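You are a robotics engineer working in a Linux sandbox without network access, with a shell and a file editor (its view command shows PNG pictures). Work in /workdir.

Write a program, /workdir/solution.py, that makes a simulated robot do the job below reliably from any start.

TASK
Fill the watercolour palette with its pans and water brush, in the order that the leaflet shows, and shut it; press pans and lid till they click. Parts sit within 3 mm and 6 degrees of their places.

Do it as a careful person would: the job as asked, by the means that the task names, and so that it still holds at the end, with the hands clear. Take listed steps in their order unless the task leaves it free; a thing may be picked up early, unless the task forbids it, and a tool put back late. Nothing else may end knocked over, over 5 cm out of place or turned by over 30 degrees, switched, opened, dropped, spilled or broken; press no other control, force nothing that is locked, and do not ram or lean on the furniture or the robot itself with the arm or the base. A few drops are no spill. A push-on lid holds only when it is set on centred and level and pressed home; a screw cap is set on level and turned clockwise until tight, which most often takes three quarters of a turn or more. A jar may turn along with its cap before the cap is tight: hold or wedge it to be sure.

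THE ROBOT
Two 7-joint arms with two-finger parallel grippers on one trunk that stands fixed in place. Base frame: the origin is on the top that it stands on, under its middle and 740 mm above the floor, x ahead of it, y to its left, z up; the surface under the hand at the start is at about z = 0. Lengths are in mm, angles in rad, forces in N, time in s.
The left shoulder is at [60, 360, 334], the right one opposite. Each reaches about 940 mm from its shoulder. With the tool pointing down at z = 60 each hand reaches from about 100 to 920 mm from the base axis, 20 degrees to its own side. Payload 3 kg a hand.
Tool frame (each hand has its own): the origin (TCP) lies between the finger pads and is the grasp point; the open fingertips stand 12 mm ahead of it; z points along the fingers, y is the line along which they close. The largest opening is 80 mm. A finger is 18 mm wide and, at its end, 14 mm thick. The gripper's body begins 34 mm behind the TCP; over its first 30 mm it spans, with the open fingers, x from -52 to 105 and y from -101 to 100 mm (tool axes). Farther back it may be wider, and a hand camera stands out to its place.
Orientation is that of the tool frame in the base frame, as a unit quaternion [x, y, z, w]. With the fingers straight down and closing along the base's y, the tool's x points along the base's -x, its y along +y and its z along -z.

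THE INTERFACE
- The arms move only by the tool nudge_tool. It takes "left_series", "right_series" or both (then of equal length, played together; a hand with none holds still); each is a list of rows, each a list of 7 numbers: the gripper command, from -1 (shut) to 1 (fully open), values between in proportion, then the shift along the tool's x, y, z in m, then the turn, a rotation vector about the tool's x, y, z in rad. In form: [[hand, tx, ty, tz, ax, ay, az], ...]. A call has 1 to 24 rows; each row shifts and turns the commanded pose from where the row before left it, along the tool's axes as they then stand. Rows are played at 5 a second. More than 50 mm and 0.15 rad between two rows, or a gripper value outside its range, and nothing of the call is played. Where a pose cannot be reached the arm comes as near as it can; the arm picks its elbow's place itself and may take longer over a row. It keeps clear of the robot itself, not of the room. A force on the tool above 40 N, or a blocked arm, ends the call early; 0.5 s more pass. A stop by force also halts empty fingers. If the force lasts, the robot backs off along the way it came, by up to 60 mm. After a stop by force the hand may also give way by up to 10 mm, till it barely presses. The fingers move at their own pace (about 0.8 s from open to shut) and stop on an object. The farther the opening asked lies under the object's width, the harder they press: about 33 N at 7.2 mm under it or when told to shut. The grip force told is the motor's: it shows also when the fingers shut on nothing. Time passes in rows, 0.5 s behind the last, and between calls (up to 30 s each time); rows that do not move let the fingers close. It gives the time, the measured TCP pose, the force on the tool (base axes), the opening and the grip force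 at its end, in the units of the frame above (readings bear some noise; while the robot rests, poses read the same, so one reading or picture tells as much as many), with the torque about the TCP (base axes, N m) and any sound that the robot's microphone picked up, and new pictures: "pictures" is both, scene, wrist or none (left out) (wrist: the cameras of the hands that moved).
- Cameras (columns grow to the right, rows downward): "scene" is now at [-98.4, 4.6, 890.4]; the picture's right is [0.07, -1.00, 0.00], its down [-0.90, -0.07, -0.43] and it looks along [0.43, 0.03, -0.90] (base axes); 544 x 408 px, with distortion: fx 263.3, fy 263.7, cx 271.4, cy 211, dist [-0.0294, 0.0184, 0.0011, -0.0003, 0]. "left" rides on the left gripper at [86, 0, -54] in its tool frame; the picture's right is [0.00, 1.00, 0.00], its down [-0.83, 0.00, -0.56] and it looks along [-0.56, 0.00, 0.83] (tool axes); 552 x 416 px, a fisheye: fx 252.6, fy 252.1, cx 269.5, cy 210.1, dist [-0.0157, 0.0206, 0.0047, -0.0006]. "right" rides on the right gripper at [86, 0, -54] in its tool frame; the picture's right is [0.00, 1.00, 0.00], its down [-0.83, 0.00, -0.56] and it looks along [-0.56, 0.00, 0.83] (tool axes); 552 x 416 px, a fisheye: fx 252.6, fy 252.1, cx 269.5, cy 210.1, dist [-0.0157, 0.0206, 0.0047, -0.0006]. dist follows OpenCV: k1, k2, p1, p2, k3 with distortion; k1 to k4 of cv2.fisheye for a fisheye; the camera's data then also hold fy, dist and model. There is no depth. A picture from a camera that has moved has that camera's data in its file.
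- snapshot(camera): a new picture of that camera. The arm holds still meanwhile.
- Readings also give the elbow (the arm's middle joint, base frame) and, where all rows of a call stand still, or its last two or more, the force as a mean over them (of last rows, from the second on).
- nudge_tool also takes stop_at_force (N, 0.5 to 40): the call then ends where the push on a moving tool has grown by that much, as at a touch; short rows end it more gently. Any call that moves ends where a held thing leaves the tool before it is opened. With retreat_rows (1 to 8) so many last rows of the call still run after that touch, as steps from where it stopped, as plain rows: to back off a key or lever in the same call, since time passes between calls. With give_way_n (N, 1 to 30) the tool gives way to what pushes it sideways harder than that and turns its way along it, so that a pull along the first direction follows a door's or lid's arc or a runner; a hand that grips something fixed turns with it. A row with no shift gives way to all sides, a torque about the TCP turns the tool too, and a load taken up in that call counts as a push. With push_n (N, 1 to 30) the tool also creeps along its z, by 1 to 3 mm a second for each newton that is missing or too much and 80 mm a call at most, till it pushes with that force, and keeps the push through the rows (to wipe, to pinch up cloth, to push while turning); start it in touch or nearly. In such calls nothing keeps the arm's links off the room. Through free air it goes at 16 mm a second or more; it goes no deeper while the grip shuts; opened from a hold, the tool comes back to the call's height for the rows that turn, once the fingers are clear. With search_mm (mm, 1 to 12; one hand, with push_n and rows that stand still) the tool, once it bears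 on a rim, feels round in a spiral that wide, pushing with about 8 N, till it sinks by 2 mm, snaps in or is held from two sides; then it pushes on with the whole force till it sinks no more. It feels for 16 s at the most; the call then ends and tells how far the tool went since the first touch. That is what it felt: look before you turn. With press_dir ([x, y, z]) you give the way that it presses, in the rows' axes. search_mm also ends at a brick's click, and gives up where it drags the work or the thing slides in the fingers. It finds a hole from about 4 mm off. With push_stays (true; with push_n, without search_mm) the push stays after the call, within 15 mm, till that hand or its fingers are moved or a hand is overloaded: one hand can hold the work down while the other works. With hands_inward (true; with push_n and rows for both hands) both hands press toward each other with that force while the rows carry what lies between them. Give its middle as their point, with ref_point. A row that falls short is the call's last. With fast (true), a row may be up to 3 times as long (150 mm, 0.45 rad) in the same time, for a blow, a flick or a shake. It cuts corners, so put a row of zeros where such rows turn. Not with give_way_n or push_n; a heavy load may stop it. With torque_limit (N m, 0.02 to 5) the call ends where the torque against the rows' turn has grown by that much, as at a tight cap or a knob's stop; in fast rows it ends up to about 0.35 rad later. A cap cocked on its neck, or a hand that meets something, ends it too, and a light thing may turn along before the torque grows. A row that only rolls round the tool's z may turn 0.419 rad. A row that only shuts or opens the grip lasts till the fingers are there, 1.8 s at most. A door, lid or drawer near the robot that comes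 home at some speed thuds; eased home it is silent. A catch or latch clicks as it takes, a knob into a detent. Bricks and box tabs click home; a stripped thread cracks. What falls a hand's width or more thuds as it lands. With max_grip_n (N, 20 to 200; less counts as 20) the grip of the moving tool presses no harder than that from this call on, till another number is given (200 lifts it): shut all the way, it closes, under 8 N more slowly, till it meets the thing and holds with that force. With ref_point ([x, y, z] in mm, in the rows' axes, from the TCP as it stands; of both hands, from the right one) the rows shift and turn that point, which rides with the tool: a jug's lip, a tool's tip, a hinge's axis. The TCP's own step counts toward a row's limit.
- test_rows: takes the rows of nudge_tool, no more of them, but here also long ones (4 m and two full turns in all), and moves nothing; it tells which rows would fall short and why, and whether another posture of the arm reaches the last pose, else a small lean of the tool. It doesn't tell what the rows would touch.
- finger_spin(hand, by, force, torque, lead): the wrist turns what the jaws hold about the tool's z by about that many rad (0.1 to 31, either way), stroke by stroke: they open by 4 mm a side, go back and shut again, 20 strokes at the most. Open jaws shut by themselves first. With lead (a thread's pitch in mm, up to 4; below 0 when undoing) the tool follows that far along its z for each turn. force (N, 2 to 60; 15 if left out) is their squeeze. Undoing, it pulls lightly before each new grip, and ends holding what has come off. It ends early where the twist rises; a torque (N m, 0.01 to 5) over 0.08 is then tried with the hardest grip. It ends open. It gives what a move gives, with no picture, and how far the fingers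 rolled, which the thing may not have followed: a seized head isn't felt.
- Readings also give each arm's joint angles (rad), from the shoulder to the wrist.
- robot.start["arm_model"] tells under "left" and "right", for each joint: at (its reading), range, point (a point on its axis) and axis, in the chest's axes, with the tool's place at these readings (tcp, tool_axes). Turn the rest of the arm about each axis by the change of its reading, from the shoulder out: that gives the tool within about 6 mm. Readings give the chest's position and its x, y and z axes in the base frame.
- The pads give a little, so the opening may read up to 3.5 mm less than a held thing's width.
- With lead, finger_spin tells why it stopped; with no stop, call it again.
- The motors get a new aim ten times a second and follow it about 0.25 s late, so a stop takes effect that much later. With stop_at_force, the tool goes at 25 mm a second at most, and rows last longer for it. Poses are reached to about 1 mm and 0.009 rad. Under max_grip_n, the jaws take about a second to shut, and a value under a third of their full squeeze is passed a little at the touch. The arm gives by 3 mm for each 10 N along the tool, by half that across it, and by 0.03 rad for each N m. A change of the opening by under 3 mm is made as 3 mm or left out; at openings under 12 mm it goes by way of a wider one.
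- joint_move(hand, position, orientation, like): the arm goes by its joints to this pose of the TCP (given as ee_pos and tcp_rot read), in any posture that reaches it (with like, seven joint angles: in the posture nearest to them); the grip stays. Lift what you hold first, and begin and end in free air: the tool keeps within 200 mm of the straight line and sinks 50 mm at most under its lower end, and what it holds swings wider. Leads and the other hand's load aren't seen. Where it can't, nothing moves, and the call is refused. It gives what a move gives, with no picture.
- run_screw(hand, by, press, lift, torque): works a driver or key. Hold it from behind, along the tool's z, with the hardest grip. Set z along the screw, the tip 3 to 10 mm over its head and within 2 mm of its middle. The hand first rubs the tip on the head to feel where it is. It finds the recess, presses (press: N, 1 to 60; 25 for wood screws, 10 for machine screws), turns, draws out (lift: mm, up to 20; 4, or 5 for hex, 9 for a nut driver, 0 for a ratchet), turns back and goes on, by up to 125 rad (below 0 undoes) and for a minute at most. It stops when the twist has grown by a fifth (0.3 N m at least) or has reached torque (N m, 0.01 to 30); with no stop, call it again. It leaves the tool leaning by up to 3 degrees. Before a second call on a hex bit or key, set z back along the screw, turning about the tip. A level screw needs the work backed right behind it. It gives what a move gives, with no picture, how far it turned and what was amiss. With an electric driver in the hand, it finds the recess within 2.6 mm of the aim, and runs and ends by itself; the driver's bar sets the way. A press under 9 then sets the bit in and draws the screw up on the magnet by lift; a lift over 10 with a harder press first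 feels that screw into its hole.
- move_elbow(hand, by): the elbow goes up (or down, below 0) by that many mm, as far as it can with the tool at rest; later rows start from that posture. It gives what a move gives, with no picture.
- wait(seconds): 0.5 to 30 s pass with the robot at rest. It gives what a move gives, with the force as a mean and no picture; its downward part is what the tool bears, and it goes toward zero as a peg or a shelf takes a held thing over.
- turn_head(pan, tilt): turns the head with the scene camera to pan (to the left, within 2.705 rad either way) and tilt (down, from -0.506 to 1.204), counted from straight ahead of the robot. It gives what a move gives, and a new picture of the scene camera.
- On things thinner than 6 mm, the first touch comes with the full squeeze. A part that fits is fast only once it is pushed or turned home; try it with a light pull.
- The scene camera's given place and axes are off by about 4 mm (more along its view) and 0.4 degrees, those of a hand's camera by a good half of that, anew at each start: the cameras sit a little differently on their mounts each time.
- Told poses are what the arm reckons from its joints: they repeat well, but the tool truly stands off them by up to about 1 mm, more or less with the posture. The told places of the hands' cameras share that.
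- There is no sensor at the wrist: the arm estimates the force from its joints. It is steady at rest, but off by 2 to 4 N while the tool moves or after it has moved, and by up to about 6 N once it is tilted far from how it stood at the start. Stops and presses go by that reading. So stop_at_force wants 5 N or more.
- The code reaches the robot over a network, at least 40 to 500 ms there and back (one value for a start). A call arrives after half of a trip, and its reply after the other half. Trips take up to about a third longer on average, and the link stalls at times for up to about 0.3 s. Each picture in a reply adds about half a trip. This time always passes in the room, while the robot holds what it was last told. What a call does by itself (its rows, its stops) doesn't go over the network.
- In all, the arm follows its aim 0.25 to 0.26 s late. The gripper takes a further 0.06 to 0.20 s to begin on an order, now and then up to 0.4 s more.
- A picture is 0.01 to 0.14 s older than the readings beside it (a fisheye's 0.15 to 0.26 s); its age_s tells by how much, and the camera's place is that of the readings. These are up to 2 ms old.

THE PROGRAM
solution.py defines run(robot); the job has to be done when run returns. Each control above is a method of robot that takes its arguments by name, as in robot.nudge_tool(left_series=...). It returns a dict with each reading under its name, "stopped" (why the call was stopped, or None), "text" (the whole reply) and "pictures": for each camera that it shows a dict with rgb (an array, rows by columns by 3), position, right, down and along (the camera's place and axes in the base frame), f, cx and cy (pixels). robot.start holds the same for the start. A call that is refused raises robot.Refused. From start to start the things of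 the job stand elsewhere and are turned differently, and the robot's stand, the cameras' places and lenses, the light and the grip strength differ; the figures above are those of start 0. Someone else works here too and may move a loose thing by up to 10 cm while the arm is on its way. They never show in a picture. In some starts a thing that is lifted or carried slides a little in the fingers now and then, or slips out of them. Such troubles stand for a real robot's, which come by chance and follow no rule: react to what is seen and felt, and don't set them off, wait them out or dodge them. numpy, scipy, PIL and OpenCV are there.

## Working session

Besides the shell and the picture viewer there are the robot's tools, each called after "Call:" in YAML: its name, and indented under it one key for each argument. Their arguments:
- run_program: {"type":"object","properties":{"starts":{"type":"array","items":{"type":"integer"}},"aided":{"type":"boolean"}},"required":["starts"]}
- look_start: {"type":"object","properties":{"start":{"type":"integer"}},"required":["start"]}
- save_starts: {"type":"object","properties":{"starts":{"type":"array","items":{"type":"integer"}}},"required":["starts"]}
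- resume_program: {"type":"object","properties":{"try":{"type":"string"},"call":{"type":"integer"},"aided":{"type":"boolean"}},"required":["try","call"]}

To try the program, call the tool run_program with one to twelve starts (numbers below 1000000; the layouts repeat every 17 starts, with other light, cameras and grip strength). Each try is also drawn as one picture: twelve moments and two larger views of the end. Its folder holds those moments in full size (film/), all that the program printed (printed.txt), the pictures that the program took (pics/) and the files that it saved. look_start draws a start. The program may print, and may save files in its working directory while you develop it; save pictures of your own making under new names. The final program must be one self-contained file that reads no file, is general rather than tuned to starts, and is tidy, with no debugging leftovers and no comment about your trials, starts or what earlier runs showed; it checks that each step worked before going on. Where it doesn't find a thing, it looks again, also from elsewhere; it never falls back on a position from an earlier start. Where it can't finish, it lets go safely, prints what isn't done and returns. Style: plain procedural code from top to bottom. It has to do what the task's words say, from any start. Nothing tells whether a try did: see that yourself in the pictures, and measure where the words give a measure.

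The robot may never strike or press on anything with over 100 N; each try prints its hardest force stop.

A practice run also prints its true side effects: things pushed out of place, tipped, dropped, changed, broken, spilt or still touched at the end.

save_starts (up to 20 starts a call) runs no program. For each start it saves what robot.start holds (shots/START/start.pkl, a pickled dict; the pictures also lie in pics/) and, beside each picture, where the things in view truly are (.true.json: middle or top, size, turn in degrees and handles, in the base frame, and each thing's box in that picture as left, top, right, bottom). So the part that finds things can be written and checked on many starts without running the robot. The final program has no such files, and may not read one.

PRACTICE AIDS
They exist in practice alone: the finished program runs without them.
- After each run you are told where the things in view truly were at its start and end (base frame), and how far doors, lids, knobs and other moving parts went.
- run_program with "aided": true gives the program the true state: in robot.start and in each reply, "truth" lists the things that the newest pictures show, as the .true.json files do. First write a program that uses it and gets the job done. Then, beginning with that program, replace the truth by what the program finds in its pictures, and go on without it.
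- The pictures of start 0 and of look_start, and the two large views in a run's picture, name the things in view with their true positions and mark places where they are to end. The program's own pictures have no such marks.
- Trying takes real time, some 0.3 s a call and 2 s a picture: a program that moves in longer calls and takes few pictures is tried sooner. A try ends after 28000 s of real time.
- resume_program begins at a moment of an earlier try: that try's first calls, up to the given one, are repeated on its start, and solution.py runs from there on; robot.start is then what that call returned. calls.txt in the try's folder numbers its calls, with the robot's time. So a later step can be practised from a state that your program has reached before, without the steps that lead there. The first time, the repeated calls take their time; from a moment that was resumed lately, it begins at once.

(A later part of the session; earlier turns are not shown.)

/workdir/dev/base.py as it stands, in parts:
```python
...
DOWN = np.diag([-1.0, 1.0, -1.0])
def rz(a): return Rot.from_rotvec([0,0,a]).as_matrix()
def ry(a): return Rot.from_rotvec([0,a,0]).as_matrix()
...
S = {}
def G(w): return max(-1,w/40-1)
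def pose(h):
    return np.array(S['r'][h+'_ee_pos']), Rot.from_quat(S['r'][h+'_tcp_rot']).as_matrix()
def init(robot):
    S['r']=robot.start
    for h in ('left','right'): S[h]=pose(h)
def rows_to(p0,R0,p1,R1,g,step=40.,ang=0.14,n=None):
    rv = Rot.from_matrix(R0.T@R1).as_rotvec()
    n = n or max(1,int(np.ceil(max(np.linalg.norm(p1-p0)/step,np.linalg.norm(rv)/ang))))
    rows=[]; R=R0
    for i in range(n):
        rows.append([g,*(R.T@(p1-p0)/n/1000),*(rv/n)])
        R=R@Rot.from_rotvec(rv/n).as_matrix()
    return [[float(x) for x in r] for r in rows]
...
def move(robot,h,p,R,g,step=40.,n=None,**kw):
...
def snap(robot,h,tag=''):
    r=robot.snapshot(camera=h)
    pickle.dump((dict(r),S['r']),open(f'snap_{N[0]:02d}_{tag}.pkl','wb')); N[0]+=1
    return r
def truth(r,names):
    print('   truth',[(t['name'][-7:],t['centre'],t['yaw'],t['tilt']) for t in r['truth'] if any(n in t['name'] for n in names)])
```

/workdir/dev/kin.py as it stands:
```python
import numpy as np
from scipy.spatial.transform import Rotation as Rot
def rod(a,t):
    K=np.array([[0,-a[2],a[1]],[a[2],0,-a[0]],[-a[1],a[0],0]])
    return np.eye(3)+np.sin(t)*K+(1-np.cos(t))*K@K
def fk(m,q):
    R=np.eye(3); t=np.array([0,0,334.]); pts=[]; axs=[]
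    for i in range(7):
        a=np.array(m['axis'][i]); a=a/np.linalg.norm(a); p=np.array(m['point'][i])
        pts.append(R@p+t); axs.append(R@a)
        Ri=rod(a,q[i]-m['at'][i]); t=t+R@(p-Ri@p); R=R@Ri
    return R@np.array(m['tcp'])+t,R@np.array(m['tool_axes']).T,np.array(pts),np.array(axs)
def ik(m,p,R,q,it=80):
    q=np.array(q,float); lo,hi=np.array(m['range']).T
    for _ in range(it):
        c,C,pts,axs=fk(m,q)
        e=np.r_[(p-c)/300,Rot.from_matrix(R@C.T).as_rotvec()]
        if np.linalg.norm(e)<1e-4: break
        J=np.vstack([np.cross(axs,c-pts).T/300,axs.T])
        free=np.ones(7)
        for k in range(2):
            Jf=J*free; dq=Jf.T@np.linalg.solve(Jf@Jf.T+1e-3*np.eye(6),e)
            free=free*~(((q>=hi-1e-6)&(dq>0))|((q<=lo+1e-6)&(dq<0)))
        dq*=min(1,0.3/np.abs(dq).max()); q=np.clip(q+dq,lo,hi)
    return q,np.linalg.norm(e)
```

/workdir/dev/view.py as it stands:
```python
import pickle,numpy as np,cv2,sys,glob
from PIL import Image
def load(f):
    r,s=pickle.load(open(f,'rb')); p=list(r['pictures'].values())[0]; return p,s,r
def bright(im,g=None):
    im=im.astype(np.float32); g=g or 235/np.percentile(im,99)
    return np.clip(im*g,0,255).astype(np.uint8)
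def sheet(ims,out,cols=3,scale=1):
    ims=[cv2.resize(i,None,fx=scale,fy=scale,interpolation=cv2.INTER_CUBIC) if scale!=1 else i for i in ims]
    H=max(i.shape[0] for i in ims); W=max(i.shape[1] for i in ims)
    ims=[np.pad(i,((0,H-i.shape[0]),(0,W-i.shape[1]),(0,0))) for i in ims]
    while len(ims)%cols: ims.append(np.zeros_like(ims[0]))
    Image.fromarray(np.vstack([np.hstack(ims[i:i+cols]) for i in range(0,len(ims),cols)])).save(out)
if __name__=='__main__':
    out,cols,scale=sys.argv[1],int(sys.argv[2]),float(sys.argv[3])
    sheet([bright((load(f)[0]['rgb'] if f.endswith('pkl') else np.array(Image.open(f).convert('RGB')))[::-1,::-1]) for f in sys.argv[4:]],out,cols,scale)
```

```bash
cd /workdir/runs; cut -c1-380 005_start5/printed.txt
```

```text
move right [ 450. -200.  300.] err [-0.8 -0.8 -0.5] [ 0.004 -0.002  0.004] None F [-1.4, 0.4, 1.7] w 79.9 t 2.2 [0.443, -0.346, -0.054, 2.529, -0.019, 0.956, 0.4] []
move left [380. 430. 150.] err [-0.1 -0.6  0. ] [0.    0.002 0.002] None F [-2.1, 0.1, 0.5] w 45.1 t 3.5 [-0.29, -0.288, 0.093, 2.951, 0.056, 0.48, -0.25] []
jm to [268, 390, 90] [-1.44  0.4   1.58  2.93  2.05 -0.45 -0.37] 0.0 path [[380.0, 429.0, 150.0], [390.0, 427.0, 120.0], [384.0, 431.0, 92.0], [358.0, 430.0, 73.0], [317.0, 418.0, 70.0], [268.0, 390.0, 90.0]]
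   got [268.0, 390.4, 90.3] [-1.44, 0.372, 1.587, 2.923, 2.082, -0.429, -0.407] 7.0 []
move left [268. 390.  70.] err [-0.1 -0.5 -0.5] [-0.001  0.007  0.   ] None F [-0.2, -0.9, -1.0] w 45.1 t 8.0 [-1.157, 0.307, 1.323, 2.923, 2.016, -0.33, -0.312] []
move left [268. 390.  35.] err [-0.1 -0.8 -0.1] [-0.001  0.001  0.003] None F [-1.2, 0.0, 0.6] w 45.1 t 9.6 [-0.089, 0.244, 0.264, 2.861, 2.218, -0.077, -0.476] []
move left [268. 390.  70.] err [-0.3 -0.6  0. ] [0.003 0.006 0.003] None F [-0.7, 0.2, 0.0] w 45.1 t 10.7 [-0.894, 0.213, 1.007, 2.845, 2.365, -0.26, -0.703] []
move left [268. 465.  70.] err [-0.7 -0.4 -0.6] [-0.004  0.007  0.006] None F [-1.2, -0.6, 1.3] w 45.1 t 11.8 [-1.161, 0.262, 0.913, 2.766, 2.382, -0.3, -1.093] []
move left [268. 465.  35.] err [-0.6 -0.7 -0.4] [-0.004  0.007  0.006] None F [-1.4, -0.5, 0.7] w 45.1 t 12.8 [-0.644, 0.291, 0.469, 2.81, 2.112, -0.15, -0.733] []
move left [268. 465.  70.] err [-0.7 -0.9 -0.7] [0.001 0.007 0.003] None F [-1.2, -0.2, -1.1] w 45.1 t 13.8 [-1.189, 0.265, 0.96, 2.78, 2.33, -0.305, -1.025] []
move left [268. 415.  70.] err [-0.6 -0.6 -0.4] [0.001 0.007 0.007] None F [0.0, 0.1, 1.4] w 45.1 t 14.8 [-0.983, 0.222, 0.972, 2.827, 2.374, -0.267, -0.834] []
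move left [268. 415.  35.] err [ 0.  -0.5 -0.7] [-0.001  0.007  0.007] None F [0.2, -0.8, 1.0] w 45.1 t 16.1 [-0.194, 0.239, 0.281, 2.883, 2.058, -0.072, -0.401] []
move left [268. 415.  70.] err [-0.1 -0.3 -0.2] [0.001 0.007 0.003] None F [-0.4, -0.5, -0.5] w 45.1 t 17.4 [-1.103, 0.25, 1.121, 2.857, 2.232, -0.288, -0.674] []
move left [268. 365.  70.] err [ 0.2 -0.2 -0.1] [0.001 0.007 0.006] None F [-0.8, -1.0, 0.0] w 45.1 t 18.4 [-0.862, 0.229, 1.115, 2.871, 2.267, -0.269, -0.464] []
move left [268. 365.  35.] err [-0.9 -0.6 -0.8] [-0.001  0.007  0.007] None F [-0.8, -1.7, 1.1] w 45.1 t 19.9 [0.204, 0.22, 0.147, 2.916, 2.039, -0.031, -0.113] []
move left [268. 365.  70.] err [ 0.  -0.3 -0.3] [0.003 0.006 0.003] None F [0.0, -0.2, -0.6] w 45.1 t 21.4 [-0.782, 0.211, 1.018, 2.852, 2.356, -0.257, -0.572] []
move left [268. 315.  70.] err [ 0.  -0.8 -0.1] [0.001 0.007 0.006] None F [-0.5, -1.4, -0.5] w 45.1 t 22.4 [-0.536, 0.223, 0.998, 2.833, 2.37, -0.267, -0.361] []
move left [268. 315.  35.] err [-0.1 -0.6 -0.6] [0.    0.006 0.006] None F [-0.4, -0.1, 1.0] w 45.1 t 23.8 [0.264, 0.244, 0.283, 2.871, 2.131, -0.077, -0.017] []
move left [268. 315.  70.] err [-0.2 -0.3  0. ] [0.003 0.006 0.003] None F [0.4, -0.7, -0.1] w 45.1 t 25.0 [-0.59, 0.23, 1.066, 2.85, 2.302, -0.272, -0.281] []
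move left [242. 390.  70.] err [ 19.5 -57.6  -0.5] [-0.001  0.007  0.003] None F [-0.5, -0.1, -0.1] w 45.1 t 25.9 [-0.688, 0.211, 1.094, 2.876, 2.314, -0.251, -0.358] ["left hand out of reach, approached as far as the arm can: row 1 (row 1: the arm would meet the robot's body; short by 21.0 mm and 0.0 rad)"]
move left [436. 390.  70.] err [0.8 0.  0.5] [0.001 0.004 0.003] None F [-0.5, -1.5, 0.4] w 45.1 t 27.5 [-0.668, 0.572, 0.759, 2.264, 2.388, -0.579, -0.894] []
move left [242. 390.  70.] err [17.7 -0.2  0.3] [ 0.001 -0.004  0.001] None F [0.0, -0.4, 0.4] w 45.1 t 29.1 [-0.799, 0.169, 0.883, 2.848, 2.501, -0.223, -0.864] ["left hand out of reach, approached as far as the arm can: row 5 (row 5: the arm would meet the robot's body; short by 18.0 mm and 0.0 rad)"]
move left [360. 390.  70.] err [ 0.8 -0.7 -0.7] [0.    0.008 0.003] None F [-0.4, -0.2, -0.4] w 45.1 t 30.3 [-0.731, 0.412, 0.81, 2.534, 2.379, -0.435, -0.817] []
move left [380. 430. 150.] err [-1.8 -3.8 -8.7] [ 0.    -0.004  0.128] None F [-0.1, -0.8, 0.3] w 45.1 t 33.3 [-0.852, 0.232, 0.733, 2.41, 2.854, -0.574, -2.901] ['left hand out of reach, approached as far as the arm can: row 12 (row 12: joint 5, 6 at its end (1 is at the shoulder); short by 10.0 mm and 0.14 rad)']
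jm to [268, 390, 90] [ 0.96  0.19 -1.31  2.83 -2.51 -0.32  0.62] 0.0 path [[378.0, 426.0, 142.0], [433.0, 592.0, 162.0], [554.0, 583.0, 204.0], [577.0, 447.0, 180.0], [447.0, 349.0, 118.0], [268.0, 390.0, 90.0]]
   got [267.9, 389.9, 90.1] [0.984, 0.195, -1.347, 2.834, -2.489, -0.321, 0.586] 41.2 []
move left [268. 390.  70.] err [-0.1  0.9  0. ] [ 0.001  0.007 -0.001] None F [0.9, -0.5, 0.3] w 45.1 t 42.0 [0.682, 0.23, -1.091, 2.857, -2.302, -0.271, 0.349] []
move left [268. 390.  35.] err [-0.3  0.2 -0.9] [ 0.004  0.01  -0.003] None F [-1.0, -0.9, 0.4] w 45.1 t 43.4 [-0.271, 0.227, -0.23, 2.906, -2.028, -0.047, -0.044] []
move left [268. 390.  70.] err [-0.2  0.   0.3] [-0.001  0.007 -0.   ] None F [-1.0, -0.5, -0.6] w 45.1 t 44.9 [0.567, 0.206, -0.942, 2.829, -2.436, -0.257, 0.515] []
move left [268. 465.  70.] err [ 0.6 -0.6  0.1] [ 0.003  0.008 -0.001] None F [-0.1, -0.8, -0.7] w 45.1 t 46.7 [0.227, 0.258, -0.897, 2.758, -2.423, -0.298, 0.218] []
move left [268. 465.  35.] err [ 0.5 -0.6 -0.5] [ 0.003  0.008 -0.001] None F [-0.9, -0.4, -0.2] w 45.1 t 47.8 [-0.265, 0.298, -0.471, 2.793, -2.168, -0.154, -0.119] []
move left [268. 465.  70.] err [ 0.2  0.5 -0.1] [ 0.003  0.008 -0.001] None F [-0.5, -0.6, -0.8] w 45.1 t 49.6 [0.257, 0.267, -0.941, 2.765, -2.377, -0.304, 0.159] []
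move left [268. 415.  70.] err [-0.8  0.2 -0.9] [ 0.003  0.008 -0.001] None F [-1.2, -0.3, 0.9] w 45.1 t 50.6 [0.49, 0.229, -0.984, 2.826, -2.381, -0.267, 0.342] []
move left [268. 415.  35.] err [-0.2  0.5 -0.4] [ 0.001  0.007 -0.001] None F [-0.9, -2.3, -0.6] w 45.1 t 52.0 [-0.297, 0.241, -0.304, 2.883, -2.056, -0.075, -0.108] []
move left [268. 415.  70.] err [ 0.5  0.5 -0.1] [-0.     0.006 -0.   ] None F [0.4, -1.1, -0.3] w 45.1 t 53.5 [0.424, 0.216, -0.904, 2.808, -2.449, -0.264, 0.424] []
move left [268. 365.  70.] err [ 0.  -0.4 -1. ] [ 0.003  0.008 -0.   ] None F [-0.1, -1.3, 0.2] w 45.1 t 54.4 [0.689, 0.208, -0.941, 2.834, -2.435, -0.25, 0.637] []
move left [268. 365.  35.] err [-0.2  0.1 -1. ] [ 0.003  0.008 -0.001] None F [-1.0, -0.5, 0.4] w 45.1 t 55.8 [-0.145, 0.236, -0.227, 2.892, -2.112, -0.056, 0.173] []
move left [268. 365.  70.] err [-0.2  0.7  0.1] [-0.001  0.007 -0.003] None F [-0.8, -0.7, 0.1] w 45.1 t 57.2 [0.703, 0.206, -0.972, 2.84, -2.41, -0.255, 0.595] []
move left [268. 315.  70.] err [ 0.   0.5 -0.7] [-0.001  0.004 -0.   ] None F [-0.8, 0.8, -0.3] w 45.1 t 58.5 [0.944, 0.216, -0.981, 2.836, -2.368, -0.26, 0.789] []
move left [268. 315.  35.] err [-0.2  0.3 -0.9] [ 0.004  0.007 -0.003] None F [-0.2, 0.8, -1.0] w 45.1 t 60.1 [0.086, 0.232, -0.229, 2.896, -2.047, -0.054, 0.337] []
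move left [268. 315.  70.] err [-0.3  0.6 -0.8] [-0.     0.008 -0.003] None F [-1.1, -1.2, -1.3] w 45.1 t 61.8 [0.892, 0.211, -0.911, 2.822, -2.435, -0.257, 0.869] []
move left [242. 390.  70.] err [ 19.7 -58.6  -0.7] [-0.     0.006 -0.   ] None F [-0.8, -1.7, 1.1] w 45.1 t 62.7 [0.822, 0.188, -0.92, 2.847, -2.454, -0.237, 0.806] ["left hand out of reach, approached as far as the arm can: row 1 (row 1: the arm would meet the robot's body; short by 22.0 mm and 0.0 rad)"]
move left [436. 390.  70.] err [ 0.  -0.4  1.4] [-0.     0.006 -0.   ] None F [-1.0, -0.1, 0.4] w 45.1 t 65.0 [0.51, 0.569, -0.756, 2.265, -2.398, -0.578, 0.749] []
move left [242. 390.  70.] err [17.   0.   0.8] [-0.     0.003 -0.003] None F [-0.7, -1.3, -0.3] w 45.1 t 66.9 [0.515, 0.173, -0.88, 2.841, -2.532, -0.232, 0.616] ["left hand out of reach, approached as far as the arm can: row 5 (row 5: the arm would meet the robot's body; short by 17.0 mm and 0.0 rad)"]
move left [360. 390.  70.] err [ 0.7  0.  -0.6] [-0.003 -0.    -0.   ] None F [-1.7, -1.2, 0.2] w 45.1 t 68.0 [0.52, 0.4, -0.796, 2.539, -2.388, -0.421, 0.627] []
```

```bash
cd /workdir; cat dev/base.py dev/kin.py > solution.py; cat >> solution.py <<'E'
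import re
def limit(robot,h,p,R,d):
    p0,R0=S[h]; p=np.array(p,float); d=np.array(d,float)
    rows=rows_to(p0,R0,p,R,0,n=3)+rows_to(p,R,p+d*42,R,0,n=21)
    t=robot.test_rows(**{h+'_series':rows})['text']
    m=re.search(r'row (\d+): ([^;]*)',t)
    return (None if not m else (np.round(p+d*2*(int(m.group(1))-4))[:2].tolist(),m.group(2)[:40]))
def run(robot):
    init(robot)
    if robot.start['head pan, tilt'][0]<0.3: return build(robot)
    R=rz(np.pi/2)@DOWN
    for park in ([300,650,300],[60,760,300]):
        move(robot,'left',park,DOWN,1)
        move(robot,'right',[300,300,150],R,0)
        move(robot,'right',[280,330,70],R,0)
        for y in (360,320,290,260):
            print('right',y,[(l,limit(robot,'right',[270,y,37],ry(np.radians(l))@R,[-1,0,0])) for l in (0,10,20)])
        print('yaw180',limit(robot,'right',[240,376,22],rz(np.pi*0.999)@DOWN,[-1.5,0,0]))
        print('yaw0',limit(robot,'right',[280,376,22],DOWN,[-1.5,0,0]))
        for y in (380,390,400,410): print('reach',y,limit(robot,'right',[268,y-20,45],R,[0,1,0]))
        move(robot,'right',[300,300,150],R,0)
    move(robot,'right',[450,-200,300],DOWN,1)
    h='left'
    move(robot,h,[380,430,150],DOWN,0)
    S['r']=robot.joint_move(hand=h,position=[280,390,90],orientation=Rot.from_matrix(R).as_quat().tolist(),like=[-1.44,0.4,1.58,2.93,2.05,-0.45,-0.37]); S[h]=pose(h)
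    move(robot,h,[280,390,60],R,0)
    for y in (460,430,390,360,320):
        print('left',y,[(l,limit(robot,h,[270,y,37],ry(np.radians(l))@R,[-1,0,0])) for l in (0,10,20)])
def build(robot):
    h='right'; RP=rz(np.pi/2)@DOWN
    P=[t for t in robot.start['truth'] if t['name']=='watercolour pan'][:7]
    move(robot,'left',[300,650,300],DOWN,1)
    move(robot,h,[400,100,150],RP,G(46))
    for i,t in enumerate(P):
        c=np.array(t['centre']); R=rz(np.radians(t['yaw']%180))@DOWN
        move(robot,h,c+[0,0,50],R,G(46)); snap(robot,h,f'over{i}')
        move(robot,h,c+[0,0,11],R,G(46)); move(robot,h,c+[0,0,11],R,-1)
        move(robot,h,c+[0,0,50],R,-1)
        w=np.array([268,215-25*i,0.])
        move(robot,h,w+[0,0,60],RP,-1); move(robot,h,w+[0,0,36],RP,-1); snap(robot,h,f'hover{i}')
        for d in [(0,0),(0,1.2),(0,-1.2),(1.2,0),(-1.2,0),(1.2,1.2),(-1.2,1.2),(1.2,-1.2),(-1.2,-1.2)]:
            if d!=(0,0): move(robot,h,w+[*d,36],RP,-1)
            move(robot,h,w+[*d,30],RP,-1,step=3)
            if pose(h)[0][2]<31.3: break
        move(robot,h,w+[*d,23],RP,-1,step=3)
        move(robot,h,w+[*d,29],RP,-1,step=3)
        move(robot,h,w+[*d,29],RP,G(38))
        move(robot,h,w+[0,0,60],RP,G(38))
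        S[h]=pose(h)
    truth(snap(robot,h,'full'),['water'])
E
```

```text
(no output)
```

Call:
run_program:
  starts: [5,0]
  aided: true

```text
start 5: the program ran to its end; ended at 29 s after 63 calls; force stops 0; side effects: none; picture: runs/006_start5/film.png
truly, at the start (base frame, mm): water brush middle [436.0, 390.0, 24.0], turned -180.0 degrees; watercolour pan middle [206.0, 193.0, 10.0], turned 67.0 degrees; watercolour pan middle [203.0, 552.0, 9.0], turned 22.0 degrees; watercolour pan middle [287.0, 213.0, 12.0], turned 153.0 degrees; watercolour pan middle [449.0, 511.0, 12.0], turned 148.0 degrees; watercolour pan middle [439.0, 212.0, 12.0], turned 83.0 degrees; watercolour pan middle [462.0, 572.0, 12.0], turned -15.0 degrees; watercolour pan middle [415.0, 562.0, 12.0], turned -131.0 degrees; palette lid middle [360.0, 390.0, 16.0], turned -90.0 degrees; small board middle [340.0, 390.0, 12.0], turned -90.0 degrees; watercolour palette middle [260.0, 390.0, 11.0], turned -90.0 degrees; pocket palette leaflet middle [600.0, 311.0, 133.0], turned -93.0 degrees; yellow t-shirt middle [310.0, -48.0, 18.0], its own corners (two of the hem, then the upper outer ends) [[355.0, 16.0, 1.0], [324.0, 77.0, 2.0], [250.0, 6.0, 44.0], [391.0, 22.0, 16.0]], the middle of its top edge [319.0, -133.0, 34.0], 29% lying open
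truly, at the end (base frame, mm): water brush middle [436.0, 390.0, 24.0], turned -180.0 degrees; watercolour pan middle [206.0, 193.0, 10.0], turned 67.0 degrees; watercolour pan middle [203.0, 552.0, 9.0], turned 22.0 degrees; watercolour pan middle [287.0, 213.0, 12.0], turned 153.0 degrees; watercolour pan middle [449.0, 511.0, 12.0], turned 148.0 degrees; watercolour pan middle [439.0, 212.0, 12.0], turned 83.0 degrees; watercolour pan middle [462.0, 572.0, 12.0], turned -15.0 degrees; watercolour pan middle [415.0, 562.0, 12.0], turned -131.0 degrees; palette lid middle [360.0, 390.0, 16.0], turned -90.0 degrees; watercolour palette middle [260.0, 390.0, 11.0], turned -90.0 degrees; small board middle [340.0, 390.0, 12.0], turned -90.0 degrees; pocket palette leaflet middle [600.0, 311.0, 133.0], turned -93.0 degrees; folded teal t-shirt middle [350.0, -383.0, 31.0], turned -89.0 degrees; yellow t-shirt middle [310.0, -48.0, 18.0], its own corners (two of the hem, then the upper outer ends) [[355.0, 16.0, 1.0], [324.0, 77.0, 2.0], [250.0, 6.0, 44.0], [391.0, 22.0, 16.0]], the middle of its top edge [319.0, -133.0, 34.0], 29% lying open; folded teal t-shirt middle [358.0, -378.0, 10.0], turned -91.0 degrees
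move left [300. 650. 300.] err [ 0.1 -0.1  0.3] [-0.002 -0.002  0.   ] None F [0.1, -0.3, -0.4] w 79.9 t 1.8  []
move right [300. 300. 150.] err [-0.5 -0.3 -0.6] [-0.    -0.003  0.003] None F [-2.3, 0.5, 0.7] w 40.0 t 4.8  []
move right [280. 330.  70.] err [0.  0.3 0.1] [-0.    -0.003 -0.001] None F [-0.5, 0.7, -0.2] w 40.0 t 6.3  []
right 360 [(0, None), (10, None), (20, None)]
right 320 [(0, None), (10, None), (20, None)]
right 290 [(0, None), (10, None), (20, None)]
right 260 [(0, None), (10, None), (20, None)]
yaw180 ([213.0, 376.0], "the arm would meet the robot's body")
yaw0 ([268.0, 376.0], 'the arm would meet the other arm')
reach 380 None
reach 390 None
reach 400 ([268.0, 416.0], 'the arm is stretched')
reach 410 ([268.0, 416.0], 'the arm is stretched')
move right [300. 300. 150.] err [-0.9 -0.6 -0.6] [ 0.003 -0.003  0.   ] None F [-1.3, -0.2, 1.1] w 40.0 t 8.8  []
move left [ 60. 760. 300.] err [-0.3 -0.3  0.2] [-0.002 -0.004  0.002] None F [-0.6, 0.2, -0.1] w 79.9 t 10.7  []
move right [300. 300. 150.] err [-0.2 -0.6 -0.5] [ 0.001 -0.001 -0.003] None F [-2.9, 0.5, 0.6] w 40.0 t 11.5  []
move right [280. 330.  70.] err [ 0.7 -0.4 -0.2] [-0.    -0.003 -0.003] None F [-1.5, -0.3, 1.5] w 40.0 t 13.1  []
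right 360 [(0, None), (10, None), (20, None)]
right 320 [(0, None), (10, None), (20, None)]
right 290 [(0, None), (10, None), (20, None)]
right 260 [(0, None), (10, None), (20, None)]
yaw180 ([213.0, 376.0], "the arm would meet the robot's body")
yaw0 ([268.0, 376.0], "the arm would meet the robot's body")
reach 380 None
reach 390 None
reach 400 None
reach 410 None
move right [300. 300. 150.] err [-0.4 -0.6 -0.6] [ 0.001 -0.001 -0.003] None F [-0.9, 1.8, -0.7] w 40.0 t 15.8  []
move right [ 450. -200.  300.] err [ 0.1 -0.7 -0.7] [ 0.002  0.004 -0.004] None F [-1.0, 1.3, -0.4] w 79.9 t 19.1  []
move left [380. 430. 150.] err [-0.9 -1.2  1.1] [0.    0.002 0.002] None F [-0.7, -1.0, -0.6] w 40.0 t 22.5  []
move left [280. 390.  60.] err [ 0.1 -1.3 -0.3] [-0.003  0.    -0.003] None F [-0.2, -2.0, 0.5] w 40.0 t 27.5  []
left 460 [(0, None), (10, None), (20, None)]
left 430 [(0, None), (10, None), (20, None)]
left 390 [(0, ([262.0, 390.0], 'joint 4, 6 at its end (1 is at the shoul')), (10, None), (20, None)]
left 360 [(0, None), (10, None), (20, None)]
left 320 [(0, None), (10, None), (20, None)]

start 0: the program ran to its end; ended at 115 s after 104 calls; force stops 0; side effects: none; picture: runs/006_start0/film.png
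truly, at the start (base frame, mm): water brush middle [436.0, 140.0, 24.0], turned -180.0 degrees; watercolour pan middle [235.0, -87.0, 12.0], turned 156.0 degrees; watercolour pan middle [228.0, 308.0, 12.0], turned 96.0 degrees; watercolour pan middle [244.0, -33.0, 12.0], turned -159.0 degrees; watercolour pan middle [396.0, 329.0, 12.0], turned -135.0 degrees; watercolour pan middle [355.0, -3.0, 12.0], turned -105.0 degrees; watercolour pan middle [446.0, 296.0, 12.0], turned 103.0 degrees; watercolour pan middle [436.0, 247.0, 12.0], turned -98.0 degrees; palette lid middle [360.0, 140.0, 16.0], turned -90.0 degrees; pocket palette leaflet middle [613.0, 56.0, 133.0], turned -91.0 degrees; small board middle [340.0, 140.0, 12.0], turned -90.0 degrees; watercolour palette middle [260.0, 140.0, 11.0], turned -90.0 degrees; yellow t-shirt middle [310.0, -298.0, 18.0], its own corners (two of the hem, then the upper outer ends) [[355.0, -234.0, 1.0], [324.0, -174.0, 2.0], [250.0, -244.0, 44.0], [391.0, -228.0, 16.0]], the middle of its top edge [318.0, -383.0, 34.0], 29% lying open
truly, at the end (base frame, mm): water brush middle [436.0, 140.0, 24.0], turned 180.0 degrees; watercolour pan middle [269.0, 216.0, 19.0], turned 90.0 degrees; watercolour pan middle [228.0, 308.0, 12.0], turned 96.0 degrees; watercolour pan middle [269.0, 166.0, 19.0], turned -90.0 degrees; watercolour pan middle [269.0, 141.0, 19.0], turned -90.0 degrees; watercolour pan middle [269.0, 116.0, 18.0], turned -90.0 degrees; watercolour pan middle [269.0, 91.0, 18.0], turned 90.0 degrees; watercolour pan middle [269.0, 66.0, 18.0], turned -90.0 degrees; palette lid middle [360.0, 140.0, 16.0], turned -90.0 degrees; watercolour palette middle [261.0, 141.0, 11.0], turned -90.0 degrees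; small board middle [340.0, 140.0, 12.0], turned -90.0 degrees; pocket palette leaflet middle [613.0, 56.0, 133.0], turned -91.0 degrees; yellow t-shirt middle [310.0, -298.0, 18.0], its own corners (two of the hem, then the upper outer ends) [[355.0, -234.0, 1.0], [324.0, -174.0, 2.0], [250.0, -244.0, 44.0], [391.0, -228.0, 16.0]], the middle of its top edge [318.0, -383.0, 34.0], 29% lying open
]
move right [266.8  90.   30. ] err [0.3 0.7 4. ] [ 0.003  0.003 -0.003] None F [-1.8, -2.6, 11.6] w 28.9 t 93.7  []
move right [269.2  91.2  36. ] err [-0.3  0.8 -0.1] [ 0.001 -0.001 -0.003] None F [-0.2, 0.6, 0.1] w 28.9 t 94.6  []
move right [269.2  91.2  30. ] err [-0.4  0.1  1.2] [-0.001 -0.001 -0.003] None F [-1.8, -1.8, 6.0] w 28.9 t 95.7  []
move right [269.2  91.2  23. ] err [ 0.  -0.1  7. ] [ 0.001 -0.001 -0.003] None F [-4.5, -9.1, 21.1] w 28.9 t 96.9  ['heard: snap']
move right [269.2  91.2  29. ] err [0.  0.  1.1] [ 0.001 -0.001 -0.001] None F [-1.6, -0.5, 4.6] w 28.9 t 98.0  []
move right [269.2  91.2  29. ] err [0.1 0.1 0.6] [ 0.004 -0.001 -0.001] None F [-0.1, 1.1, 1.1] w 37.7 t 99.1  []
move right [268.  90.  60.] err [-0.2  0.7  0.1] [ 0.003 -0.003 -0.001] None F [-0.6, 0.7, -0.2] w 37.7 t 100.0  []
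move right [436. 247.  62.] err [-0.2 -0.4 -0.6] [-0.004  0.007  0.008] None F [-1.6, -0.3, 1.1] w 45.8 t 101.8  []
move right [436. 247.  23.] err [ 0.3 -0.1  0.3] [0.    0.003 0.008] None F [-0.9, 0.2, 0.0] w 45.8 t 103.2  []
move right [436. 247.  23.] err [ 0.3 -0.2  0.1] [ 0.     0.003 -0.002] None F [-0.7, -0.6, 1.1] w 29.1 t 104.7  []
move right [436. 247.  62.] err [-0.2 -0.3 -0.2] [ 0.     0.003 -0.002] None F [-1.4, -0.4, -0.3] w 29.1 t 105.6  []
move right [268.  65.  60.] err [ 0.1 -0.3  0.4] [ 0.001 -0.001  0.003] None F [-0.2, 0.1, 0.3] w 29.1 t 107.8  []
move right [268.  65.  36.] err [ 0.4  0.1 -0.2] [ 0.003 -0.003  0.001] None F [-0.7, 0.5, 1.3] w 29.1 t 108.7  []
move right [268.  65.  30.] err [ 0.7 -0.1  0.6] [ 0.001 -0.001  0.001] None F [0.5, 0.5, 1.4] w 29.1 t 110.1  []
move right [268.  65.  23.] err [0.9 0.3 6.1] [0.    0.    0.001] None F [-1.8, -3.6, 16.5] w 29.1 t 111.4  ['heard: snap']
move right [268.  65.  29.] err [0.9 0.3 0.1] [0.    0.    0.001] None F [0.9, 1.3, 1.3] w 29.1 t 112.4  []
move right [268.  65.  29.] err [0.9 0.3 0.1] [0.    0.    0.001] None F [0.3, 0.8, 0.8] w 38.2 t 114.0  []
move right [268.  65.  60.] err [ 0.  -0.6  0. ] [0.    0.    0.001] None F [-0.5, -0.7, -0.2] w 38.2 t 114.9  []
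   truth [('r brush', [436.0, 140.0, 24.0], 180.0, 90), ('our pan', [269.0, 216.0, 19.0], 90.0, 0), ('our pan', [228.0, 308.0, 12.0], 96.0, 0), ('our pan', [269.0, 166.0, 19.0], -90.0, 0), ('our pan', [269.0, 141.0, 19.0], -90.0, 0), ('our pan', [269.0, 116.0, 18.0], -90.0, 0), ('our pan', [269.0, 91.0, 18.0], 90.0, 0), ('our pan', [269.0, 66.0, 18.0], -90.0, 0), ('palette', [261.0, 141.0, 11.0], -90.0, 0)]
```

```bash
cd /workdir/runs; grep -v ^move 006_start5/printed.txt | cut -c1-380; grep -E "( 30\.\]| 23\.\]| 29\.\]|short|stop)" 006_start0/printed.txt | cut -c1-170; tail -2 006_start0/calls.txt
```

```text
right 360 [(0, None), (10, None), (20, None)]
right 320 [(0, None), (10, None), (20, None)]
right 290 [(0, None), (10, None), (20, None)]
right 260 [(0, None), (10, None), (20, None)]
yaw180 ([213.0, 376.0], "the arm would meet the robot's body")
yaw0 ([268.0, 376.0], 'the arm would meet the other arm')
reach 380 None
reach 390 None
reach 400 ([268.0, 416.0], 'the arm is stretched')
reach 410 ([268.0, 416.0], 'the arm is stretched')
right 360 [(0, None), (10, None), (20, None)]
right 320 [(0, None), (10, None), (20, None)]
right 290 [(0, None), (10, None), (20, None)]
right 260 [(0, None), (10, None), (20, None)]
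yaw180 ([213.0, 376.0], "the arm would meet the robot's body")
yaw0 ([268.0, 376.0], "the arm would meet the robot's body")
reach 380 None
reach 390 None
reach 400 None
reach 410 None
left 460 [(0, None), (10, None), (20, None)]
left 430 [(0, None), (10, None), (20, None)]
left 390 [(0, ([262.0, 390.0], 'joint 4, 6 at its end (1 is at the shoul')), (10, None), (20, None)]
left 360 [(0, None), (10, None), (20, None)]
left 320 [(0, None), (10, None), (20, None)]
move right [235. -87.  23.] err [ 0.1 -0.1  0.1] [-0.    -0.002 -0.004] None F [-0.5, 1.0, 1.1] w 46.0 t 8.0  []
move right [235. -87.  23.] err [ 0.1 -0.1  0.3] [ 0.002 -0.002 -0.004] None F [-0.4, 0.9, 1.1] w 29.1 t 9.6  []
move right [268. 215.  30.] err [ 0.5 -0.7  0.6] [0.    0.003 0.   ] None F [-0.3, 0.1, 2.5] w 29.1 t 15.3  []
move right [268. 215.  23.] err [ 0.5 -0.3  7.3] [ 0.001  0.001 -0.001] None F [-2.2, -5.3, 14.7] w 29.1 t 16.5  []
move right [268. 215.  29.] err [ 0.5 -0.3  1.5] [0.    0.003 0.   ] None F [-0.5, -0.7, 4.1] w 29.1 t 17.6  []
move right [268. 215.  29.] err [ 0.4 -0.2  0.5] [0.    0.003 0.   ] None F [0.1, 0.1, 0.9] w 38.2 t 19.2  []
move right [228. 308.  62.] err [ 10.8 -26.8  -1.2] [-0.001 -0.004 -0.035] None F [-0.8, 0.0, 0.7] w 46.0 t 21.3  ['right hand out of reach, approached as far as the arm 
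move right [228. 308.  23.] err [ 12.  -26.6  -0.2] [-0.004 -0.002 -0.027] None F [-0.1, 0.0, 1.1] w 46.0 t 22.5  []
move right [228. 308.  23.] err [ 11.8 -26.9  -0.6] [-0.001 -0.001 -0.027] None F [0.0, 0.3, 1.1] w 0.0 t 24.0  []
move right [268. 190.  30.] err [  8.  -27.7  -0.8] [-0.001 -0.004 -0.028] None F [0.4, 2.6, -0.2] w 0.0 t 28.6  []
move right [268. 190.  23.] err [  8.  -28.    4.9] [-0.004 -0.001 -0.028] None F [-1.8, -4.7, 14.9] w 0.0 t 29.9  []
move right [268. 190.  29.] err [  8. -28.  -1.] [-0.001 -0.004 -0.028] None F [0.7, 1.4, 0.9] w 0.0 t 31.0  []
move right [268. 190.  29.] err [  8.  -28.   -0.9] [-0.001 -0.001 -0.028] None F [0.3, 1.2, 0.9] w 38.0 t 32.3  []
move right [244. -33.  23.] err [-0.1 -0.1  0.6] [0.001 0.004 0.002] None F [-0.1, 1.7, 0.8] w 46.0 t 36.8  []
move right [244. -33.  23.] err [-0.3  0.9  0.5] [0.004 0.003 0.002] None F [-0.4, 0.5, 1.0] w 29.1 t 37.9  []
move right [268. 165.  30.] err [0.1 0.2 0.5] [0.    0.003 0.   ] None F [-0.7, -1.2, 3.5] w 29.1 t 43.5  []
move right [268. 165.  23.] err [0.3 0.3 7.2] [0.    0.003 0.003] None F [-3.1, -6.9, 18.6] w 29.1 t 44.7  []
move right [268. 165.  29.] err [0.3 0.3 1.5] [0.    0.003 0.   ] None F [-1.0, -1.0, 4.9] w 29.1 t 45.8  []
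move right [268. 165.  29.] err [0.4 0.2 0.6] [0.    0.003 0.   ] None F [-0.4, 0.5, 1.9] w 38.2 t 46.9  []
move right [396. 329.  23.] err [ 0.8 -0.9 -0.4] [-0.003  0.003 -0.004] None F [0.3, 1.0, 0.3] w 46.0 t 51.1  []
move right [396. 329.  23.] err [ 0.9 -0.8 -0.4] [-0.001  0.002 -0.004] None F [0.4, 1.0, 0.8] w 29.1 t 52.4  []
move right [268. 140.  30.] err [0.4 0.1 0.9] [-0.001  0.001 -0.001] None F [0.2, -0.1, 0.5] w 29.1 t 57.6  []
move right [268. 140.  23.] err [0.5 0.3 6.9] [ 0.     0.003 -0.001] None F [-3.0, -3.1, 14.3] w 29.1 t 58.9  []
move right [268. 140.  29.] err [ 0.5 -0.2  1.1] [ 0.     0.003 -0.001] None F [-1.3, 0.6, 2.8] w 29.1 t 60.0  []
move right [268. 140.  29.] err [ 0.5 -0.2  1. ] [ 0.     0.003 -0.001] None F [-0.7, 0.0, 0.1] w 38.2 t 61.0  []
move right [355.  -3.  23.] err [ 0.7 -0.5  0.5] [-0.002 -0.001 -0.004] None F [-0.5, 0.4, 1.4] w 46.0 t 64.9  []
move right [355.  -3.  23.] err [ 0.4 -0.7  0.2] [-0.002 -0.001 -0.004] None F [-0.5, -0.2, 1.2] w 29.1 t 66.2  []
move right [268. 115.  30.] err [ 0.4 -0.3  0.6] [-0.006  0.    -0.001] None F [-1.4, -0.4, 1.3] w 29.1 t 70.8  []
move right [268. 115.  23.] err [0.1 0.  6.2] [-0.006  0.    -0.001] None F [-2.7, -5.3, 17.0] w 29.1 t 72.1  ['heard: snap']
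move right [268. 115.  29.] err [0.1 0.1 0.3] [-0.006  0.    -0.001] None F [-0.3, 0.1, 2.0] w 29.1 t 73.2  []
move right [268. 115.  29.] err [0.1 0.  0.2] [-0.006  0.    -0.001] None F [-0.4, 0.1, 1.6] w 38.2 t 74.3  []
move right [446. 296.  23.] err [0.  0.8 2.3] [ 0.006 -0.002 -0.   ] None F [-0.3, -0.8, 1.4] w 46.0 t 78.7  []
move right [446. 296.  23.] err [0.3 0.8 1.4] [ 0.008 -0.003 -0.002] None F [0.3, 0.4, 0.8] w 28.9 t 80.5  []
move right [268.  90.  30.] err [0.4 0.9 1.3] [ 0.004 -0.001 -0.003] None F [-0.9, 0.4, 4.5] w 28.9 t 85.8  []
move right [436. 247.  23.] err [ 0.3 -0.1  0.3] [0.    0.003 0.008] None F [-0.9, 0.2, 0.0] w 45.8 t 103.2  []
move right [436. 247.  23.] err [ 0.3 -0.2  0.1] [ 0.     0.003 -0.002] None F [-0.7, -0.6, 1.1] w 29.1 t 104.7  []
move right [268.  65.  30.] err [ 0.7 -0.1  0.6] [ 0.001 -0.001  0.001] None F [0.5, 0.5, 1.4] w 29.1 t 110.1  []
move right [268.  65.  23.] err [0.9 0.3 6.1] [0.    0.    0.001] None F [-1.8, -3.6, 16.5] w 29.1 t 111.4  ['heard: snap']
move right [268.  65.  29.] err [0.9 0.3 0.1] [0.    0.    0.001] None F [0.9, 1.3, 1.3] w 29.1 t 112.4  []
move right [268.  65.  29.] err [0.9 0.3 0.1] [0.    0.    0.001] None F [0.3, 0.8, 0.8] w 38.2 t 114.0  []
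103 114.9 s nudge_tool
104 115.1 s snapshot
```

```bash
cd /workdir/runs; grep -E "reach|446" 006_start0/printed.txt | cut -c1-420; cd 006_start0;  python3 ../../dev/view.py /tmp/a.png 3 1.1 snap_*over0* snap_*over1* snap_*over5* snap_*hover0* snap_*hover3* snap_*hover6*; ls snap*
```

```text
move right [228. 308.  62.] err [ 10.8 -26.8  -1.2] [-0.001 -0.004 -0.035] None F [-0.8, 0.0, 0.7] w 46.0 t 21.3  ['right hand out of reach, approached as far as the arm can: row 3 (row 3: the arm would meet the other arm; short by 30.0 mm and 0.035 rad)']
move right [446. 296.  62.] err [0.1 0.5 1.3] [0.003 0.    0.001] None F [-1.1, 0.1, 0.9] w 46.0 t 77.4  []
move right [446. 296.  23.] err [0.  0.8 2.3] [ 0.006 -0.002 -0.   ] None F [-0.3, -0.8, 1.4] w 46.0 t 78.7  []
move right [446. 296.  23.] err [0.3 0.8 1.4] [ 0.008 -0.003 -0.002] None F [0.3, 0.4, 0.8] w 28.9 t 80.5  []
move right [446. 296.  62.] err [-0.7  1.   1.6] [ 0.008 -0.003 -0.002] None F [-1.7, -0.7, 1.3] w 28.9 t 81.5  []
snap_00_over0.pkl
snap_01_hover0.pkl
snap_02_over1.pkl
snap_03_hover1.pkl
snap_04_over2.pkl
snap_05_hover2.pkl
snap_06_over3.pkl
snap_07_hover3.pkl
snap_08_over4.pkl
snap_09_hover4.pkl
snap_10_over5.pkl
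snap_11_hover5.pkl
snap_12_over6.pkl
snap_13_hover6.pkl
snap_14_full.pkl
```

View /tmp/a.png

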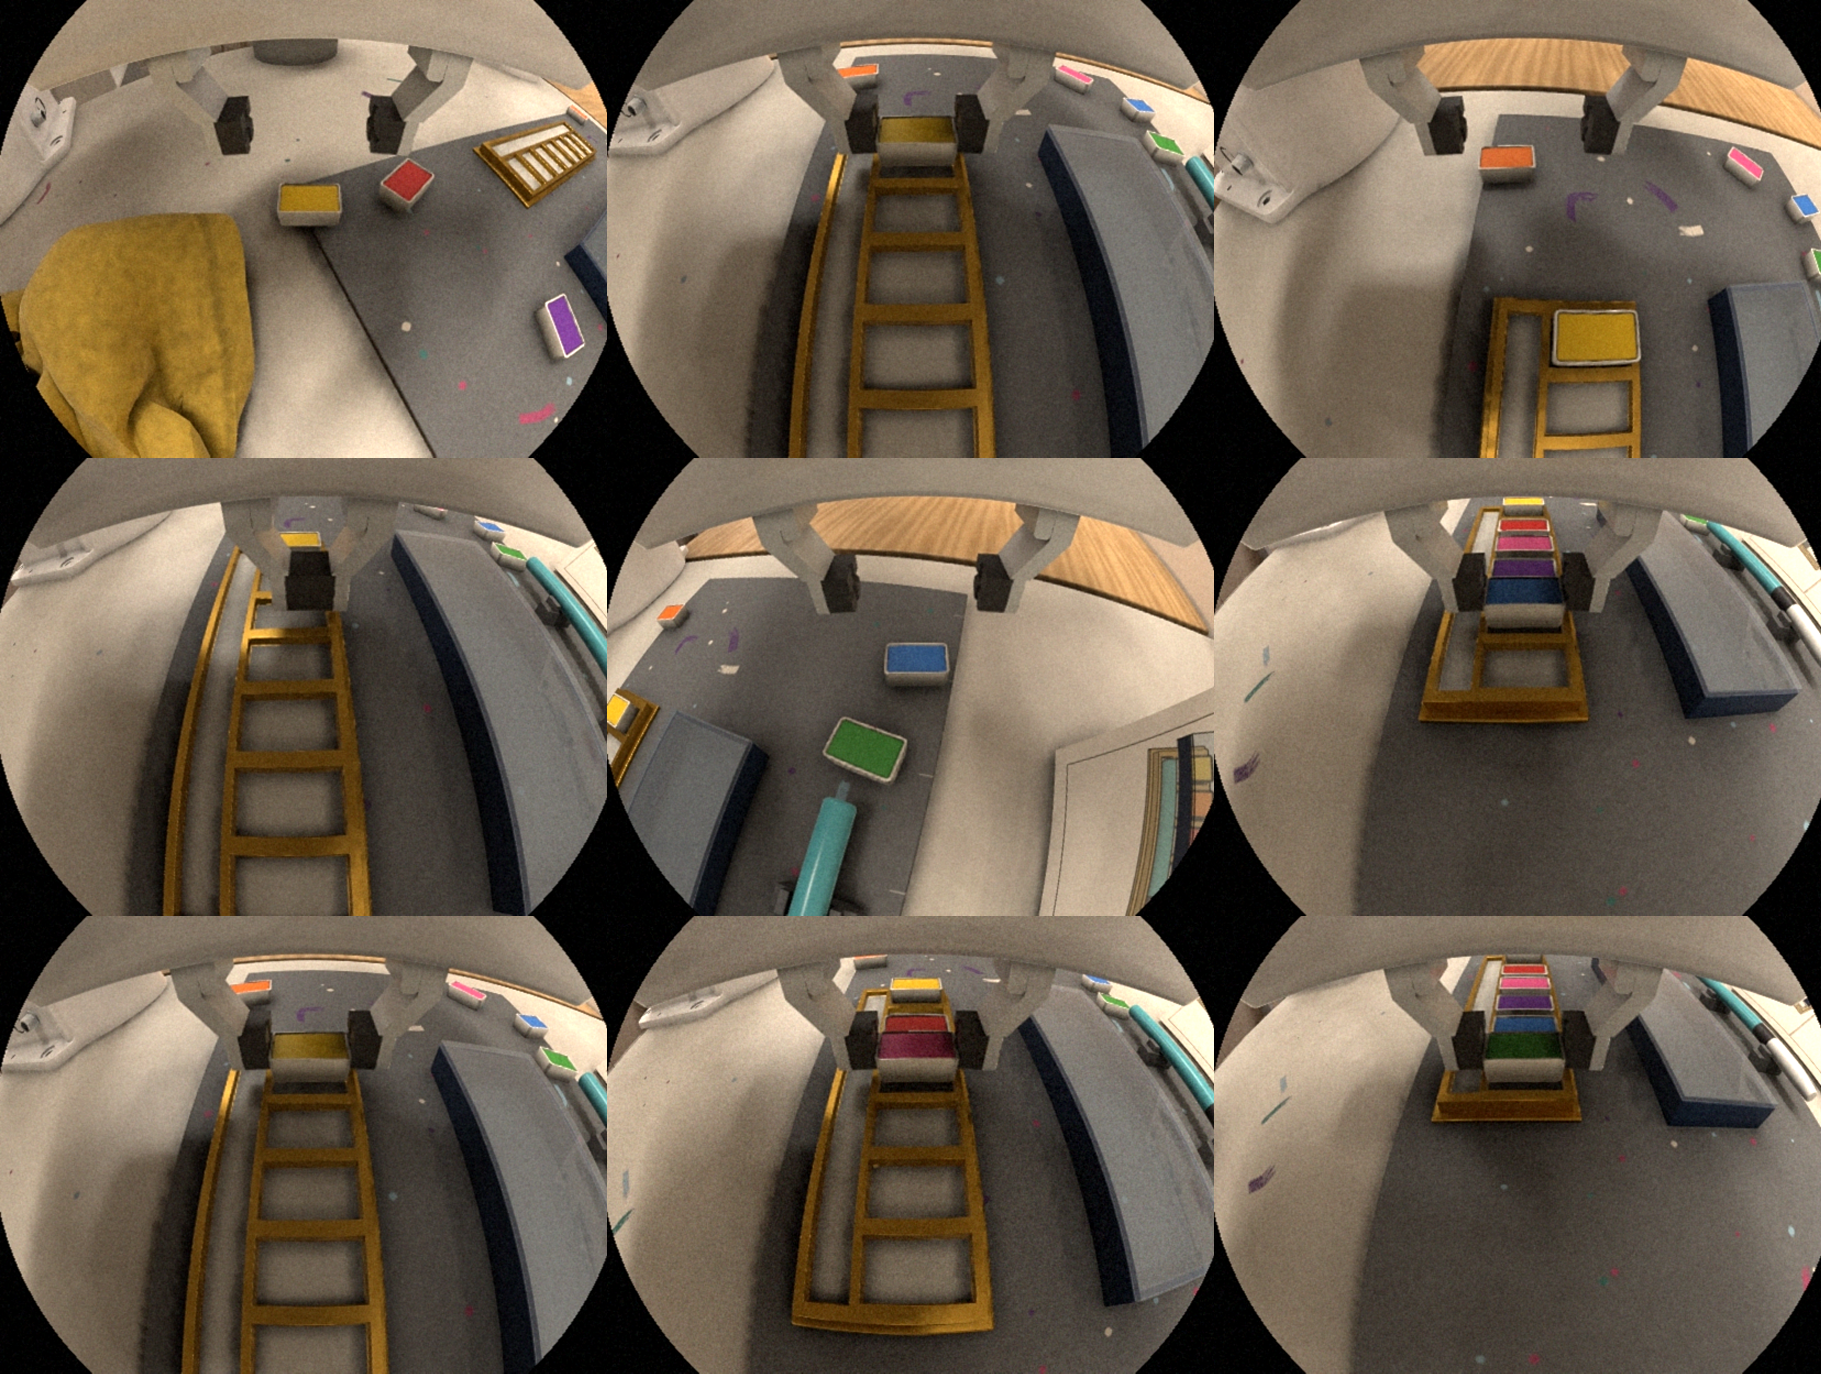

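```bash
cd /workdir; cat dev/base.py dev/kin.py > solution.py; cat >> solution.py <<'E'
def run(robot):
    init(robot)
    h='right'; RP=rz(np.pi/2)@DOWN
    for y in (216,166,141):
        move(robot,h,[269,y,45],RP,-1)
        move(robot,h,[269,y,38],RP,-1)
        for z in (35,32,30,28,26):
            r=move(robot,h,[269,y,z],RP,-1)
            if 'snap' in r['text']: break
        move(robot,h,[269,y,50],RP,-1)
    move(robot,h,[436,140,70],RP,G(30)); snap(robot,h,'brush')
    move(robot,h,[436,140,32.5],RP,G(30)); snap(robot,h,'brush')
    move(robot,h,[436,140,32.5],RP,-1); snap(robot,h,'brush')
    move(robot,h,[436,140,60],RP,-1); snap(robot,h,'brush')
    move(robot,h,[244.5,141,60],RP,-1); snap(robot,h,'brush')
    for z in (42,38,37,36,35,34,33):
        r=move(robot,h,[244.5,141,z],RP,-1)
        if r[h+'_force'][2]>4: break
    truth(snap(robot,h,'brush'),['brush'])
    move(robot,h,[244.5,141,z+2],RP,-1)
    move(robot,h,[244.5,141,z+2],RP,G(18))
    move(robot,h,[244.5,141,70],RP,G(18))
    truth(snap(robot,h,'brush'),['brush'])
    move(robot,h,[360,140,80],RP,1); snap(robot,h,'lid')
    move(robot,h,[360,140,27],RP,1); snap(robot,h,'lid')
    move(robot,h,[360,140,27],RP,-1); snap(robot,h,'lid')
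    move(robot,h,[360,140,60],RP,-1); snap(robot,h,'lid')
    move(robot,h,[261,141,60],RP,-1); snap(robot,h,'lid')
    move(robot,h,[261,141,47],RP,-1); snap(robot,h,'lid')
    for d in [(3,0,0),(0,3,0),(2,0,0),(0,2,0),(-2,0,0),(0,-2,0),(0,0,0.02),(1,0,0),(0,1,0),(0,0,0.01),(0,0,0)]:
        R=rz(d[2])@RP
        move(robot,h,[261+d[0],141+d[1],40],R,-1)
        print(d); move(robot,h,[261+d[0],141+d[1],33],R,-1,step=3)
    truth(snap(robot,h,'lid'),['palette'])
    for z in (31,29,27,25,23,21,19):
        r=move(robot,h,[261,141,z],RP,-1)
        if 'snap' in r['text']: break
    move(robot,h,[261,141,29],RP,-1)
    move(robot,h,[261,141,29],RP,1)
    move(robot,h,[261,141,90],RP,1)
    truth(snap(robot,h,'lid'),['palette','brush'])
E
```

```text
(no output)
```

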